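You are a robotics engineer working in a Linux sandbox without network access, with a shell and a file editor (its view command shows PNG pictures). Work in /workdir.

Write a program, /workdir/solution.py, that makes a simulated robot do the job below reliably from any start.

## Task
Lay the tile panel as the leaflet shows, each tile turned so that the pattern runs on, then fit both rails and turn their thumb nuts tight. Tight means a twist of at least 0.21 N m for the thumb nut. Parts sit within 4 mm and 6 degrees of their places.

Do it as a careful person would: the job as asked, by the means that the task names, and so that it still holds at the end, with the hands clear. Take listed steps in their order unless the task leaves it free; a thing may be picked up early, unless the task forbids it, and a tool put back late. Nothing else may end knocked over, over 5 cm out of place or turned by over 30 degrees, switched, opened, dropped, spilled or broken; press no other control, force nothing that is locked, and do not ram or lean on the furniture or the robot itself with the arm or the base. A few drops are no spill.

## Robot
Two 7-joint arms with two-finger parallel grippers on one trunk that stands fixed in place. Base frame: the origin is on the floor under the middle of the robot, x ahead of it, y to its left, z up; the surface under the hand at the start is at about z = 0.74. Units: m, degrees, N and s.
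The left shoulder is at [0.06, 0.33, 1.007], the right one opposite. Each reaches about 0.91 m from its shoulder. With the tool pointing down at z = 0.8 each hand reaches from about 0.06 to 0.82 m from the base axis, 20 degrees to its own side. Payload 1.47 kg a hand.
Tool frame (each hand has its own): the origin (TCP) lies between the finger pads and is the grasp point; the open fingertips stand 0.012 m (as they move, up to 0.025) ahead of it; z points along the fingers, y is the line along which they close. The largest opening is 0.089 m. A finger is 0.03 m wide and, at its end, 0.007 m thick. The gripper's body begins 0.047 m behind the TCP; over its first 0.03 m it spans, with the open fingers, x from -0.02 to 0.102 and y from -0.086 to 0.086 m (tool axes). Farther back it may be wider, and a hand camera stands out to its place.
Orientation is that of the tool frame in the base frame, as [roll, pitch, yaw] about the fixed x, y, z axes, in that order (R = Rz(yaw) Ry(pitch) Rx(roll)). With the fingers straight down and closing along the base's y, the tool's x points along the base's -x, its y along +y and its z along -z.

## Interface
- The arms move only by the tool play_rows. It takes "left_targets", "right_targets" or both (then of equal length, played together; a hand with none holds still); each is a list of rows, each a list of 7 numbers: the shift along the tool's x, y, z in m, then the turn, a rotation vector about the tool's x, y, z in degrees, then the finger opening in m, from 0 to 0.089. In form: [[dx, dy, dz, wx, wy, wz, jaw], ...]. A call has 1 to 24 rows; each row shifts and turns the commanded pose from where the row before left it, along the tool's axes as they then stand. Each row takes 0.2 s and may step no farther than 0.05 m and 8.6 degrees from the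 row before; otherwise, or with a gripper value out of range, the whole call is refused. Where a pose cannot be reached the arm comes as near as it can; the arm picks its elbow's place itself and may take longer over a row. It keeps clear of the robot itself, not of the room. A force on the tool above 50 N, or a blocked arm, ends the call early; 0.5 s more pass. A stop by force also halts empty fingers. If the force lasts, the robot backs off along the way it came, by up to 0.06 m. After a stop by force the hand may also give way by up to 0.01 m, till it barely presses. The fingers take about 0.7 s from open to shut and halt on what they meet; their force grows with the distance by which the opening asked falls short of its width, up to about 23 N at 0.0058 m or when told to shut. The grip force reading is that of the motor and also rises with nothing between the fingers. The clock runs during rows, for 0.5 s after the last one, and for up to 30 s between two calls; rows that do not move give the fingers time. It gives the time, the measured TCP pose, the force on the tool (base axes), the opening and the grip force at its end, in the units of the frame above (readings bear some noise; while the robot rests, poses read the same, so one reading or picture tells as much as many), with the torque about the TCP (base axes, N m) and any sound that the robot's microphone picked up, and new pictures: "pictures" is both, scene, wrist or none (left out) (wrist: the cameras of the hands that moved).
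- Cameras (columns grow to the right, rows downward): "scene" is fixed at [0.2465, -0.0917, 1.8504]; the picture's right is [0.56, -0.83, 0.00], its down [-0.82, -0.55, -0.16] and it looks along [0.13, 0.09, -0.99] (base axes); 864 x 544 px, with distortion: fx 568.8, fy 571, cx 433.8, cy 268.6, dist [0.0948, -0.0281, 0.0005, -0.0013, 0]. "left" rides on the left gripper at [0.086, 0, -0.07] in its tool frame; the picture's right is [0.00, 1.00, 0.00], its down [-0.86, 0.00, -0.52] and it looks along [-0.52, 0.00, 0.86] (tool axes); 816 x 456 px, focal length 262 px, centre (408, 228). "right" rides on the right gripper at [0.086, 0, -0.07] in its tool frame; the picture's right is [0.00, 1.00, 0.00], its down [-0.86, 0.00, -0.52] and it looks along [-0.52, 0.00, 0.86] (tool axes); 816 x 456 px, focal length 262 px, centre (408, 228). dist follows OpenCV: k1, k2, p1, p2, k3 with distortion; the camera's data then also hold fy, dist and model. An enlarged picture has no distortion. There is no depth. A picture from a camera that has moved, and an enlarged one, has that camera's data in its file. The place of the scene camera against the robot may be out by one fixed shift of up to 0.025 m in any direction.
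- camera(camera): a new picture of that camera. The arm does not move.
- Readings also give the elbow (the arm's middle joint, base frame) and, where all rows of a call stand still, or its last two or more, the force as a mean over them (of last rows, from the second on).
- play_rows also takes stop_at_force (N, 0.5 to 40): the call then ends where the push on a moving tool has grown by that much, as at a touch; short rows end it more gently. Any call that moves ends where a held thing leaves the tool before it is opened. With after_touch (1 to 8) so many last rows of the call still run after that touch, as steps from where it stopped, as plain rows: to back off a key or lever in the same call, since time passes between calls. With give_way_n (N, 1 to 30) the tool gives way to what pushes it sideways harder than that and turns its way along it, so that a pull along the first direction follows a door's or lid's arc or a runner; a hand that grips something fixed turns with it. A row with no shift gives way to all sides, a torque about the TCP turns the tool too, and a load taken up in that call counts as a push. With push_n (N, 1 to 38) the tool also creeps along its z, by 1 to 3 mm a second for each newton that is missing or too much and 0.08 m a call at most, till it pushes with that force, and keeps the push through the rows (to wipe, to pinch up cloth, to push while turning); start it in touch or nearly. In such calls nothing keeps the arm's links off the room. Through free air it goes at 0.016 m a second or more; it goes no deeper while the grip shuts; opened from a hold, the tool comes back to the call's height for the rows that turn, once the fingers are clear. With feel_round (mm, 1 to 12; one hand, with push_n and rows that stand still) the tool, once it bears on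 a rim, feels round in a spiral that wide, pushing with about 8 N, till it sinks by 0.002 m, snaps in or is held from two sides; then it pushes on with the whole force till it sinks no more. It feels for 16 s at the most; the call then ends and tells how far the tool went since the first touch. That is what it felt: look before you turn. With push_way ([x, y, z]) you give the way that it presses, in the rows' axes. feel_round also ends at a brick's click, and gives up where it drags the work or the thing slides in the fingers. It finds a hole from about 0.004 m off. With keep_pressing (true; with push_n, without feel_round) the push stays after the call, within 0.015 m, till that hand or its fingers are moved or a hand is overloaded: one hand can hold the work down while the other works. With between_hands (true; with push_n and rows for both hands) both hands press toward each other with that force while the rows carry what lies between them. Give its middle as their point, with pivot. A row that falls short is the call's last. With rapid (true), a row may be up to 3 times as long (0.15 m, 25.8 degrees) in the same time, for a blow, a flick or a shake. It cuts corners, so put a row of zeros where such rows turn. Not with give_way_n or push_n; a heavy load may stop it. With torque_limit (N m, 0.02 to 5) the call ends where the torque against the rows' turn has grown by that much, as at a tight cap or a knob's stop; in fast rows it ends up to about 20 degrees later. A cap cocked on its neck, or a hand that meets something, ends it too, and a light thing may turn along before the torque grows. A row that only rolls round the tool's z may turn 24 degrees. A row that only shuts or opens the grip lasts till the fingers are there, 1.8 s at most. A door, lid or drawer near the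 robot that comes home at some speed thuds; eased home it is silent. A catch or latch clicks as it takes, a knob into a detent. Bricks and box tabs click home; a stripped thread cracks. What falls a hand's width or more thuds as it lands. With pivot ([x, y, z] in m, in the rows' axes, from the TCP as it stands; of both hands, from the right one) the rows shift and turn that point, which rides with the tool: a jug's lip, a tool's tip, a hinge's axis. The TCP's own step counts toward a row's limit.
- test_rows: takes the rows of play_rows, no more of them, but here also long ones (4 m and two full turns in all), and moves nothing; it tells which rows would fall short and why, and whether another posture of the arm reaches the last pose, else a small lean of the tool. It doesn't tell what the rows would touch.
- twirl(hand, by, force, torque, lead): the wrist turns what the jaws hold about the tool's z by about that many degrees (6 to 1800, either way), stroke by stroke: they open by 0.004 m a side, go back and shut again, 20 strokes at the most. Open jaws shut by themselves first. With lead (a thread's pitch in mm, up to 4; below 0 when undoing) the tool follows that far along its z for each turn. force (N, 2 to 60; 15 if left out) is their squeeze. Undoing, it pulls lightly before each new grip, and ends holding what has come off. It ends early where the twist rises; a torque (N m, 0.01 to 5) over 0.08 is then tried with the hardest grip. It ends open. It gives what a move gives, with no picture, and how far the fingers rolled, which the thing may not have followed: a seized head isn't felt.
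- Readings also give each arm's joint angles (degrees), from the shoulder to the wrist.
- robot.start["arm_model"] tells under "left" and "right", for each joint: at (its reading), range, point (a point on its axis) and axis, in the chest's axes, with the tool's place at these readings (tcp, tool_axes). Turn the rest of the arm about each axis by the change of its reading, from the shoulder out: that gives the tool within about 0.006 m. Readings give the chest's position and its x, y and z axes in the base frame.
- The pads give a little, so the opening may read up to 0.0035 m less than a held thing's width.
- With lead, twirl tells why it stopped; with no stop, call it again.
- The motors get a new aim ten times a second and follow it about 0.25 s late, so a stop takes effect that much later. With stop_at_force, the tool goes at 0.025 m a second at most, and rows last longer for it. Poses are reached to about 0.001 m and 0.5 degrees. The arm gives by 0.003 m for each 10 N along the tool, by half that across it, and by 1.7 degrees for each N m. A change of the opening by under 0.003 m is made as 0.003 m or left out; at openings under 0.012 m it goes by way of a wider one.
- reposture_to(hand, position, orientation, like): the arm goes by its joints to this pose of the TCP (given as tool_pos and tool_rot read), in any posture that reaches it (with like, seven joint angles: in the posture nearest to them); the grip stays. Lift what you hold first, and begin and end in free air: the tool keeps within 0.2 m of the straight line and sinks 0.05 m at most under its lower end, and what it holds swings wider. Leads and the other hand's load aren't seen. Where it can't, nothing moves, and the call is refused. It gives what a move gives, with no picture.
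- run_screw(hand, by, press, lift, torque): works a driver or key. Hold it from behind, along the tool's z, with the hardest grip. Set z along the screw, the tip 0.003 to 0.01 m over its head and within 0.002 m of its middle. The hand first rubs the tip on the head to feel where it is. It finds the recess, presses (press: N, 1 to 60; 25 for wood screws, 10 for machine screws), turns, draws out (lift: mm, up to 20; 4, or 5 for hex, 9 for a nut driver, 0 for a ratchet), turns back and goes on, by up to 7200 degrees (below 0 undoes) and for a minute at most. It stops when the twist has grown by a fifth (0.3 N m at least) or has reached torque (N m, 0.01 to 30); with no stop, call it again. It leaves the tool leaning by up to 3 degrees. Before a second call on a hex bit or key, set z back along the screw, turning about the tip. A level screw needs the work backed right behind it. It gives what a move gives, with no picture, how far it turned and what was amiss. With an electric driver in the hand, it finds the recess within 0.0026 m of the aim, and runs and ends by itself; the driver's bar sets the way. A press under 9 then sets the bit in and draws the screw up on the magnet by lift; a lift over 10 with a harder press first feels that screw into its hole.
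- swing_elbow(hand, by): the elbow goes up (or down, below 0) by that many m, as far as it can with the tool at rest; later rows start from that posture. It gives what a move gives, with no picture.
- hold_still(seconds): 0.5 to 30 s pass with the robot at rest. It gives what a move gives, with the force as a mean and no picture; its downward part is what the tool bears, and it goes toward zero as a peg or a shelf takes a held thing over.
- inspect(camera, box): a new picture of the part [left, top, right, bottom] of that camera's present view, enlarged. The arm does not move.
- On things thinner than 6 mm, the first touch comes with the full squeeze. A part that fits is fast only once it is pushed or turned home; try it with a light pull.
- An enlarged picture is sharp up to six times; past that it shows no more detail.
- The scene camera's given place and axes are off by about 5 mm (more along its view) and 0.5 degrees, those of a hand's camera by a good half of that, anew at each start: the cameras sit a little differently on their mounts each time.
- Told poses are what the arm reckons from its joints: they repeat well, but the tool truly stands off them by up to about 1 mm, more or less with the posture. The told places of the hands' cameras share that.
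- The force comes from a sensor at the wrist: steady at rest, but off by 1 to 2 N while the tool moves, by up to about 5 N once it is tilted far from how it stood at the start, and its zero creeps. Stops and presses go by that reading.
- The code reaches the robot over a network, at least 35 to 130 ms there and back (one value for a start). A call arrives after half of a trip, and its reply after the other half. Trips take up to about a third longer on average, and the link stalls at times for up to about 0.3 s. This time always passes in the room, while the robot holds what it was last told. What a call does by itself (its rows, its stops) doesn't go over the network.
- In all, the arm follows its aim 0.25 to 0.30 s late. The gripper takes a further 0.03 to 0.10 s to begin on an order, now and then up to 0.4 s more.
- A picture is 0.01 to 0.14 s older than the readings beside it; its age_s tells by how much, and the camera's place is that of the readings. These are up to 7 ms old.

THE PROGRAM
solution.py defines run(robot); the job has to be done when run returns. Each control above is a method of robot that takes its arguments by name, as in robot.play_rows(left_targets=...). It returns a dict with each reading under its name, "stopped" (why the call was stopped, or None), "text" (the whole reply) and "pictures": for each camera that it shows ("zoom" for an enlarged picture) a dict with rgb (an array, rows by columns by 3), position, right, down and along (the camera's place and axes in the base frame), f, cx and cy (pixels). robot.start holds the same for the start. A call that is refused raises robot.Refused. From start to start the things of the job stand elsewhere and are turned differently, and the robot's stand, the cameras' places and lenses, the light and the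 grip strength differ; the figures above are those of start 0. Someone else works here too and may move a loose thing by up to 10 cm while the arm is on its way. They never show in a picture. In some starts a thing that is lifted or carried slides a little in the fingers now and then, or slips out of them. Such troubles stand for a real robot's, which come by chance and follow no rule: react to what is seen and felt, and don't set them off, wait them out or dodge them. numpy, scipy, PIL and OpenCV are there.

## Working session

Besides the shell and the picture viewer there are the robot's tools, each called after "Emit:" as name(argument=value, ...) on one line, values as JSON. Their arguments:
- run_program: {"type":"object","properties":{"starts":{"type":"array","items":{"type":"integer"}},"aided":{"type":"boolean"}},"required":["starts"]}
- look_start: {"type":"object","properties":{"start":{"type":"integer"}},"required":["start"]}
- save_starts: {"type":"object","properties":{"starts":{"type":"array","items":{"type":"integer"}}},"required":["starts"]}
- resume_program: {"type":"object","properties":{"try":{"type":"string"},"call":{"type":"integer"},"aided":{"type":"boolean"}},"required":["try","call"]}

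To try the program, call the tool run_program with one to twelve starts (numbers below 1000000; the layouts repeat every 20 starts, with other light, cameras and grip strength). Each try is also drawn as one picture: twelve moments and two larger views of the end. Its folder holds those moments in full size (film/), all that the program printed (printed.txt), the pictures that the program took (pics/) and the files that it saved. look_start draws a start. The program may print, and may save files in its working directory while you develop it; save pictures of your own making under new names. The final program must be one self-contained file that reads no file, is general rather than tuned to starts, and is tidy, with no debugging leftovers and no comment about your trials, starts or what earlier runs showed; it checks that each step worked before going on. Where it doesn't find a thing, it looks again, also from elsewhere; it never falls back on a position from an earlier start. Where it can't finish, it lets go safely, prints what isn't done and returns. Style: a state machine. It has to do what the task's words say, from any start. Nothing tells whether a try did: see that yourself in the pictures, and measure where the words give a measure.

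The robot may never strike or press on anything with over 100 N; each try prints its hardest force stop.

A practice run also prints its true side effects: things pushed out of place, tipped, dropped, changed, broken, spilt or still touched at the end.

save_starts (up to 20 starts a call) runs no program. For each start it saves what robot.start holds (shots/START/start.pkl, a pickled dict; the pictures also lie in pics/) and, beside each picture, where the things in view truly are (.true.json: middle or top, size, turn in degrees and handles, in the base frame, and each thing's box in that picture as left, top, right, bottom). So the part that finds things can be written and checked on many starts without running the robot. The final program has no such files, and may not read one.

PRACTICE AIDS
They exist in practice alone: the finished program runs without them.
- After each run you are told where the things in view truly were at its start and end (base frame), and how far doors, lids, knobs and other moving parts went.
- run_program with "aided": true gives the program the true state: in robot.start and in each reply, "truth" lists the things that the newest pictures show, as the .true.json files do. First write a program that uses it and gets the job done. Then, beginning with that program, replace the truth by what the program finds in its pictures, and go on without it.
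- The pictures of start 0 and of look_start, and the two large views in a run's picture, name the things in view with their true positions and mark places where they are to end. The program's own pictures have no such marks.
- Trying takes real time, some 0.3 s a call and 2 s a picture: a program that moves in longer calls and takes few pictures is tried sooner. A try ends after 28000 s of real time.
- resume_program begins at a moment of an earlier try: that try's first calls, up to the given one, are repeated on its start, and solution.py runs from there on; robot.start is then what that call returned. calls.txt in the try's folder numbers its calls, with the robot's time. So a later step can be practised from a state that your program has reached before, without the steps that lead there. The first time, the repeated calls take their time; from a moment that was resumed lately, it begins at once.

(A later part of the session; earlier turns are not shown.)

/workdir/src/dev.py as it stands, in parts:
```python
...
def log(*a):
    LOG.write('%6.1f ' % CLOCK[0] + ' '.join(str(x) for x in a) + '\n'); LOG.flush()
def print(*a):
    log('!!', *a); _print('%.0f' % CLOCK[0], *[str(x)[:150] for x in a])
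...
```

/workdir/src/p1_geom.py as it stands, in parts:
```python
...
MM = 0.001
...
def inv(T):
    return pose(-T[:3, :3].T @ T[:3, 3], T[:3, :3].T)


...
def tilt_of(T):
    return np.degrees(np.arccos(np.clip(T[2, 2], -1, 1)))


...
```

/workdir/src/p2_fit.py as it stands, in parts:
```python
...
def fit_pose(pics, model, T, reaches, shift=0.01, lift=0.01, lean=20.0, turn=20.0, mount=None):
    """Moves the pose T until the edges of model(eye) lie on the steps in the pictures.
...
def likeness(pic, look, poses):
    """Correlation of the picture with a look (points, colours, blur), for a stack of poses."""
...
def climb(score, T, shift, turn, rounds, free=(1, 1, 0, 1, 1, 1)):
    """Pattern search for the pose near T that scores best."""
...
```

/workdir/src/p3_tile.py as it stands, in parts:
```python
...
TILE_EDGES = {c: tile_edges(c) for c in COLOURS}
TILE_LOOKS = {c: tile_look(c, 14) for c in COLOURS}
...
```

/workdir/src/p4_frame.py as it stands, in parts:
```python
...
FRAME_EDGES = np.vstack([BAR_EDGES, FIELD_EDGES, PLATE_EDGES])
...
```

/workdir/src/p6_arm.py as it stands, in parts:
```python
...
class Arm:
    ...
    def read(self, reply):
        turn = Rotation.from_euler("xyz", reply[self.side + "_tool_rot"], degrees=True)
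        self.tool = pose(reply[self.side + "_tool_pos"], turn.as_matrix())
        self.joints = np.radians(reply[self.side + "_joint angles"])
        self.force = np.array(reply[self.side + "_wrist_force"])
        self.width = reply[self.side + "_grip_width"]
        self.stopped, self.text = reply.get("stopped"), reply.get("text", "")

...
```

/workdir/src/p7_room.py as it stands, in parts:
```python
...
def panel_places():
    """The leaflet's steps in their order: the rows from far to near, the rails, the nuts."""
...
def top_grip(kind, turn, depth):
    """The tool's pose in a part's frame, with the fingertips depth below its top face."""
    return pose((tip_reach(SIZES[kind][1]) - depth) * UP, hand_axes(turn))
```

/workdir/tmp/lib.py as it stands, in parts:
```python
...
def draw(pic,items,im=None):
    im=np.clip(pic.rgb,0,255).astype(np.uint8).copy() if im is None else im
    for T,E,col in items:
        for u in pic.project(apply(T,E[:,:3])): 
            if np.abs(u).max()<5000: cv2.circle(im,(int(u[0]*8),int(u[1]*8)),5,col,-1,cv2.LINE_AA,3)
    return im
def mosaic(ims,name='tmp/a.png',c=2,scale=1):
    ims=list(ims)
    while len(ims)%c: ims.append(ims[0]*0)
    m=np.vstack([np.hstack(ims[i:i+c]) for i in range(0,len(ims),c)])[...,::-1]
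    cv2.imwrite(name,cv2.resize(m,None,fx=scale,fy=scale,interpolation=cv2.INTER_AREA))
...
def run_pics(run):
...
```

Emit:
run_program(starts=[1,2], aided=true)

```text
start 1: the program ran to its end; ended at 560 s after 359 calls; force stops 0; side effects: none; picture: runs/013_start1/film.png
truly, at the start (base frame, m): little red tile middle [0.395, 0.439, 0.76], turned 130.0 degrees; little blue tile middle [0.379, 0.551, 0.748], turned -101.0 degrees; little blue tile middle [0.444, 0.309, 0.76], turned -98.0 degrees; little red tile middle [0.406, -0.095, 0.76], turned 1.0 degrees; little blue tile middle [0.384, -0.227, 0.76], turned 96.0 degrees; little orange tile middle [0.407, -0.334, 0.756], turned -75.0 degrees; little orange tile middle [0.742, 0.36, 0.748], turned -125.0 degrees; little blue tile middle [0.566, -0.341, 0.755], turned -19.0 degrees; little blue tile middle [0.57, 0.295, 0.76], turned -3.0 degrees; little orange tile middle [0.588, -0.213, 0.76], turned 102.0 degrees; little orange tile middle [0.582, -0.1, 0.76], turned 91.0 degrees; little blue tile middle [0.581, 0.395, 0.76], turned 30.0 degrees; little red tile middle [0.351, 0.338, 0.756], turned 176.0 degrees; little blue tile middle [0.481, 0.438, 0.76], turned 156.0 degrees; little blue tile middle [0.496, -0.107, 0.76], turned 52.0 degrees; little red tile middle [0.498, -0.251, 0.76], turned 90.0 degrees
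truly, at the end (base frame, m): little red tile middle [0.604, 0.177, 0.772], turned -90.0 degrees; little blue tile middle [0.468, 0.301, 0.76], turned 89.0 degrees; little blue tile middle [0.604, 0.127, 0.772], turned -90.0 degrees; little red tile middle [0.604, 0.025, 0.772], turned -180.0 degrees; little blue tile middle [0.384, -0.227, 0.76], turned 96.0 degrees; little orange tile middle [0.554, 0.127, 0.772], turned -90.0 degrees; little orange tile middle [0.742, 0.36, 0.748], turned -125.0 degrees; little blue tile middle [0.566, -0.341, 0.755], turned -19.0 degrees; little blue tile middle [0.57, 0.295, 0.76], turned -3.0 degrees; little orange tile middle [0.588, -0.213, 0.76], turned 102.0 degrees; little orange tile middle [0.582, -0.1, 0.76], turned 91.0 degrees; little blue tile middle [0.581, 0.395, 0.76], turned 30.0 degrees; little red tile middle [0.351, 0.338, 0.756], turned 177.0 degrees; little blue tile middle [0.553, 0.177, 0.772], turned 0.0 degrees; little blue tile middle [0.496, -0.107, 0.76], turned 52.0 degrees; little red tile middle [0.498, -0.251, 0.76], turned 90.0 degrees
129 Setback in approach: the part is no longer where it was
387 Setback in approach: the part is no longer where it was
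420 Setback in examine_nut: no nut is where one seemed to be
448 Setback in approach: the part is no longer where it was
476 Setback in examine_nut: no nut is where one seemed to be
513 Setback in lay_tile: the tile came down on something
559 Setback in examine_nut: no nut is where one seemed to be
559 Not done: the blue tile in row 1, column 3; the orange tile in row 2, column 2; the orange tile in row 2, column 3; the blue tile in row 2, column 4;

start 2: the program ran to its end; ended at 369 s after 217 calls; force stops 0; side effects: pn tile is still touched; picture: runs/013_start2/film.png
truly, at the start (base frame, m): little red tile middle [0.361, 0.384, 0.756], turned -31.0 degrees; little blue tile middle [0.488, 0.233, 0.76], turned -178.0 degrees; little blue tile middle [0.37, 0.13, 0.76], turned -144.0 degrees; little red tile middle [0.376, -0.24, 0.76], turned -98.0 degrees; little blue tile middle [0.419, -0.341, 0.76], turned 11.0 degrees; little orange tile middle [0.406, -0.421, 0.76], turned -91.0 degrees; little orange tile middle [0.488, 0.145, 0.76], turned -92.0 degrees; little blue tile middle [0.488, -0.333, 0.76], turned 88.0 degrees; little blue tile middle [0.566, 0.126, 0.76], turned -146.0 degrees; little orange tile middle [0.57, -0.333, 0.76], turned 88.0 degrees; little orange tile middle [0.57, -0.245, 0.76], turned 178.0 degrees; little blue tile middle [0.574, 0.305, 0.76], turned 10.0 degrees; little red tile middle [0.367, 0.284, 0.76], turned 142.0 degrees; little blue tile middle [0.488, 0.397, 0.748], turned -176.0 degrees; little blue tile middle [0.488, -0.245, 0.76], turned -90.0 degrees; little red tile middle [0.558, -0.44, 0.76], turned -51.0 degrees
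truly, at the end (base frame, m): little red tile middle [0.604, 0.026, 0.772], turned -90.0 degrees; little blue tile middle [0.488, 0.233, 0.76], turned -178.0 degrees; little blue tile middle [0.37, 0.13, 0.76], turned -144.0 degrees; little red tile middle [0.376, -0.24, 0.76], turned -98.0 degrees; little blue tile middle [0.587, -0.023, 0.808], turned -90.0 degrees; little orange tile middle [0.406, -0.421, 0.76], turned -91.0 degrees; little orange tile middle [0.488, 0.145, 0.76], turned -92.0 degrees; little blue tile middle [0.488, -0.333, 0.76], turned 88.0 degrees; little blue tile middle [0.566, 0.126, 0.76], turned -145.0 degrees; little orange tile middle [0.57, -0.333, 0.76], turned 88.0 degrees; little orange tile middle [0.57, -0.245, 0.76], turned 178.0 degrees; little blue tile middle [0.574, 0.305, 0.76], turned 10.0 degrees; little red tile middle [0.367, 0.284, 0.76], turned 142.0 degrees; little blue tile middle [0.488, 0.397, 0.748], turned -176.0 degrees; little blue tile middle [0.488, -0.245, 0.76], turned -90.0 degrees; little red tile middle [0.558, -0.44, 0.76], turned -51.0 degrees
174 Setback in lay_tile: the part doesn't sit in the fingers as it should
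206 Setback in lay_tile: the part doesn't sit in the fingers as it should
239 Setback in lay_tile: the part doesn't sit in the fingers as it should
272 Setback in lay_tile: the part doesn't sit in the fingers as it should
305 Setback in lay_tile: the part doesn't sit in the fingers as it should
336 Setback in lay_tile: the part doesn't sit in the fingers as it should
368 Setback in lay_tile: the part doesn't sit in the fingers as it should
368 Not done: the blue tile in row 1, column 2; the blue tile in row 1, column 3; the red tile in row 1, column 4; the blue tile in row 2, column 1; the o
```

```bash
cd /workdir; cat > lg.sh <<'E'
#!/bin/sh
# compact log
grep -v -E "#[0-9]+ (grasp|carry|measure_grip|push_tile|check_tile|lay_tile|adjust_tile)|feel ok" /workdir/runs/$1/log.txt | cut -c1-${2:-170}
E
chmod +x lg.sh; ./lg.sh 013_start1 | sed -n 4,200p | grep -v "feel HIT" | head -75;  ./lg.sh 013_start2 | sed -n 16,24p
```

```text
 106.3   frame left (528.3 100.3 763.3 y0.1 t0.0) mount (-3.65 3.80 4.13 | -0.06 -0.17 -0.36) [1.  1.  1.1]
 106.3   frame right (528.1 100.6 763.6 y0.1 t0.0) mount (0.10 0.55 2.00 | -0.24 0.23 0.12) [1.  1.  1.1]
 106.3   leaflet (743.3 21.7 739.6 y8.0 t0.0)
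 106.3 #74 survey right
 119.6   loose red(498, -250) red(406, -95) blu(564, -338) blu(392, -227) blu(497, -112) ora(588, -212) ora(582, -99) ora(407, -336) rai(651, -173) nut(409, -3) nut(490, 
 119.6 #82 search left
 124.1   loose red(498, -250) red(406, -95) blu(564, -338) blu(392, -227) blu(497, -112) ora(588, -212) ora(582, -99) ora(407, -336) rai(651, -173) nut(490, -329) blu(579
 124.1 plan left red (394.7 438.8 768.1 y-140.0 t0.2) -> the red tile in row 1, column 1 grip (0.0 0.0 11.1 y90.0 t0.0) open 66 cost 11.7 gap 0
 124.1 #85 approach left
 128.7 !! Setback in approach: the part is no longer where it was
 128.7 #88 recover left
 135.9 plan left red (411.3 464.9 769.5 y-140.0 t3.0) -> the red tile in row 1, column 1 grip (0.0 0.0 11.1 y90.0 t0.0) open 66 cost 12.0 gap 0
 135.9 #92 approach left
 142.2   seen (410.4 464.9 767.2 y-140.0 t0.1) truth-est [ 0.6 -0.9  0.8] open 66
 153.3   in hand (0.38 0.11 -0.23 | -0.18 0.11 0.00) w 49.9 truth-est [-0.1  0.   0.9]
 169.9 #113 inspect left
 175.0   panel 0:-0.3,0.3,-0.0 loose 19
 175.0 plan left blue (444.2 306.9 770.8 y-8.0 t1.7) -> the blue tile in row 1, column 2 grip (0.0 0.0 11.1 y90.0 t0.0) open 66 cost 12.3 gap 0
 175.0 #117 approach left
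 179.4   seen (443.8 309.0 767.3 y-7.6 t1.1) truth-est [0.3 0.2 0.7] open 66
 188.7   in hand (-0.30 0.13 -0.04 | -0.19 0.85 -0.08) w 49.9 truth-est [-0.4  0.3  0.4]
 206.0 #138 inspect left
 211.2   panel 1:-0.0,0.5,0.4 loose 18
 211.2 plan left blue (378.9 550.5 759.2 y-10.8 t5.5) -> the blue tile in row 1, column 3 grip (0.0 0.0 11.1 y90.0 t0.0) open 66 cost 12.6 gap 0
 211.2 #142 approach left
 217.3   seen (378.8 551.1 755.5 y-10.6 t1.1) truth-est [0.3 0.  0.5] open 66
 228.7   in hand (-1.18 0.14 0.13 | -0.07 0.67 0.08) w 49.9 truth-est [0.1 0.9 0.7]
 245.5 #163 inspect left
 250.9   panel 2:-0.2,-0.4,-0.3 loose 17
 250.9 plan left red (406.3 -94.6 767.8 y90.9 t0.2) -> the red tile in row 1, column 4 grip (0.0 0.0 11.1 y0.0 t0.0) open 66 cost 14.6 gap 0
 250.9 #167 approach left
 256.2   seen (406.1 -94.8 767.1 y90.9 t0.1) truth-est [-0.1 -0.2  0.9] open 66
 268.3   in hand (-0.30 0.09 -0.57 | 0.15 -0.11 -0.11) w 49.9 truth-est [-0.4 -0.3  0.1]
 285.3 #188 inspect left
 290.7   panel 3:-0.3,-0.8,-0.2 loose 16
 290.7 plan left blue (480.1 439.0 772.9 y-114.5 t8.4) -> the blue tile in row 2, column 1 grip (0.0 0.0 11.1 y0.0 t0.0) open 66 cost 11.8 gap 0
 290.7 #192 approach left
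 297.3   seen (480.3 438.2 768.1 y-114.2 t0.8) truth-est [ 0.7 -0.1 -0.1] open 66
 310.3   in hand (-0.19 0.14 0.25 | -0.46 -0.51 0.34) w 49.9 truth-est [ 0.1 -0.1  1.1]
 327.3 #214 inspect left
 332.6   panel 4:-0.5,0.0,-0.5 loose 15
 332.6 plan right orange (407.0 -336.4 763.8 y14.7 t17.6) -> the orange tile in row 2, column 2 grip (0.0 0.0 11.1 y90.0 t0.0) open 66 cost 19.1 gap 0
 332.6 #218 approach left
 341.1   seen (407.0 -336.5 763.2 y14.6 t17.4) truth-est [-0.1  0.1  0.4] open 66
 352.2   in hand (0.35 0.27 -0.47 | 0.57 -0.13 -0.49) w 49.9 truth-est [-0.  -0.4 -0.1]
 369.4 #241 inspect right
 375.2   panel 5:None loose 18
 375.2 plan left blue (552.6 174.3 789.2 y89.5 t3.7) -> aside (468.0 300.2 767.3 y0.0 t0.0) grip (0.0 0.0 17.6 y0.0 t0.0) open 66 cost 13.3 gap None
 375.2 #245 approach right
 386.8 !! Setback in approach: the part is no longer where it was
 386.8 #250 recover left
 388.7 #251 inspect left
 392.0   panel 5:None loose 16
 392.0 #254 search left
 396.7   loose red(498, -250) blu(564, -338) blu(392, -227) ora(588, -212) rai(651, -173) nut(490, -329) ora(738, 362) rai(651, 375) nut(581, 553) blu(581, 395) blu(569, 
 396.7 #257 search left
 406.1   loose blu(564, -338) ora(588, -212) rai(651, -173) ora(738, 362) rai(651, 375) nut(581, 553) blu(581, 395) blu(569, 292) ora(583, -100) red(348, 337) red(498, -2
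 406.1 plan left nut (413.3 -11.8 770.6 y0.0 t0.0) -> aside (468.0 300.2 770.3 y0.0 t0.0) grip (0.0 0.0 19.8 y0.0 t0.0) open 43 cost 12.2 gap None
 406.1 #262 examine_nut right
 420.5 !! Setback in examine_nut: no nut is where one seemed to be
 420.5 #271 recover left
 422.3 #272 inspect left
 425.9   panel 5:None loose 15
 425.9 #275 search left
 431.4   loose blu(564, -338) ora(588, -212) rai(651, -173) red(348, 337) red(498, -248) blu(386, -221) nut(483, -326) blu(497, -104) ora(583, -101) blu(583, 391) blu(571
 431.4 #278 search left
 439.5   loose red(348, 337) red(498, -248) blu(386, -221) nut(483, -326) blu(583, 391) blu(571, 294) ora(741, 359) rai(652, 374) nut(583, 547) blu(555, 171) blu(502, -10
 439.5 plan left blue (555.5 171.2 787.7 y91.4 t2.1) -> aside (468.0 300.2 767.3 y90.0 t0.0) grip (0.0 0.0 17.6 y180.0 t0.0) open 66 cost 14.9 gap None
 439.5 #283 approach right
 448.1 !! Setback in approach: the part is no longer where it was
 448.1 #288 recover left
 449.9 #289 inspect left
 454.4   panel 5:None loose 15
 454.4 #292 search left
 459.4   loose red(498, -248) blu(386, -221) nut(483, -326) blu(583, 391) ora(741, 359) rai(652, 374) nut(583, 547) blu(570, -329) ora(588, -212) rai(653, -173) blu(496, 
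 155.7 plan right blue (420.8 -337.2 772.2 y100.8 t1.0) -> the blue tile in row 1, column 2 grip (0.0 0.0 11.1 y-90.0 t0.0) open 66 cost 12.8 gap 0
 155.7 #104 approach left
 164.1   seen (419.7 -340.3 768.1 y101.5 t0.5) truth-est [-0.7 -0.7 -0.1] open 66
 173.8 !! Setback in lay_tile: the part doesn't sit in the fingers as it should
 173.8 #115 recover right
 182.4    feel HIT off [ 0.4 -0.2  6.5] F [ 0.  -0.6  0.5]
 188.6 plan right blue (410.5 -328.0 778.0 y0.3 t11.0) -> the blue tile in row 1, column 2 grip (0.0 0.0 11.1 y90.0 t0.0) open 66 cost 12.7 gap 0
 188.6 #123 approach right
 195.9   seen (409.9 -328.9 767.6 y0.1 t0.6) truth-est [ 0.  -0.   0.4] open 66
```

```bash
cd /workdir && cat > tmp/t10.py <<'E'
exec(open('/workdir/tmp/lib.py').read())
M,get=run_pics('013_start1'); M2,get2=run_pics('013_start2')
ims=[]
p=get(245); F=p.m['frame']
pl=panel_places()
ims.append(draw(p,[(F@q.pose,TILE_EDGES[q.kind],(0,255,0)) for q in pl[:6]]+[(F,FRAME_EDGES,(255,0,0))]))
def chk(p,c,T,**k):
    T0=T
    T,match=climb(lambda Ts: likeness(p,TILE_LOOKS[c],Ts),T,2*MM,6,2,(1,)*6); T1=T
    T,agree,_=fit_pose([p],lambda e:TILE_EDGES[c],T,[2.5*MM,1.5*MM,MM,.7*MM],**k)
    print(c,'%.2f %.2f %.2f'%(match,agree,likeness(p,TILE_LOOKS[c],T[None])[0]),(T1-T0)[:3,3]*1e3,(T-T0)[:3,3]*1e3,tilt_of(T))
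    return T
for q in pl[:6]: chk(p,q.kind,F@q.pose,lift=1.5*MM,lean=3.)
p=get2(115)
T=chk(p,'blue',p.tool@inv(top_grip('blue',-90,.012)))
ims.append(draw(p,[(T,TILE_EDGES['blue'],(0,255,0))]))
ims+= [get(271).raw,get(88).raw]
mosaic(ims,'tmp/a.png',2,1)
E
python tmp/t10.py
```

```text
red 0.99 1.00 1.00 [ 0.05 -0.05  1.  ] [-0.39  0.4   0.92] 0.48491693362161614
blue 0.98 1.00 0.98 [-0.  1.  0.] [-0.24  0.64  0.86] 1.3420547295437462
blue 0.98 1.00 0.98 [ 0.  0. -1.] [-0.17 -0.14 -0.09] 0.8429451556114953
red 0.98 1.00 0.99 [0. 0. 0.] [-0.34 -0.51  0.29] 0.7673788692050187
blue 0.98 1.00 0.98 [-1. -0.  2.] [-0.68 -0.25  2.95] 1.7865099086856364
orange 0.99 1.00 0.99 [0. 0. 2.] [-0.03  0.48  1.86] 7.86739284437716
blue 0.66 1.00 0.64 [ 0.99  2.   -1.01] [0.61 0.94 0.45] 0.5165879329579635
```

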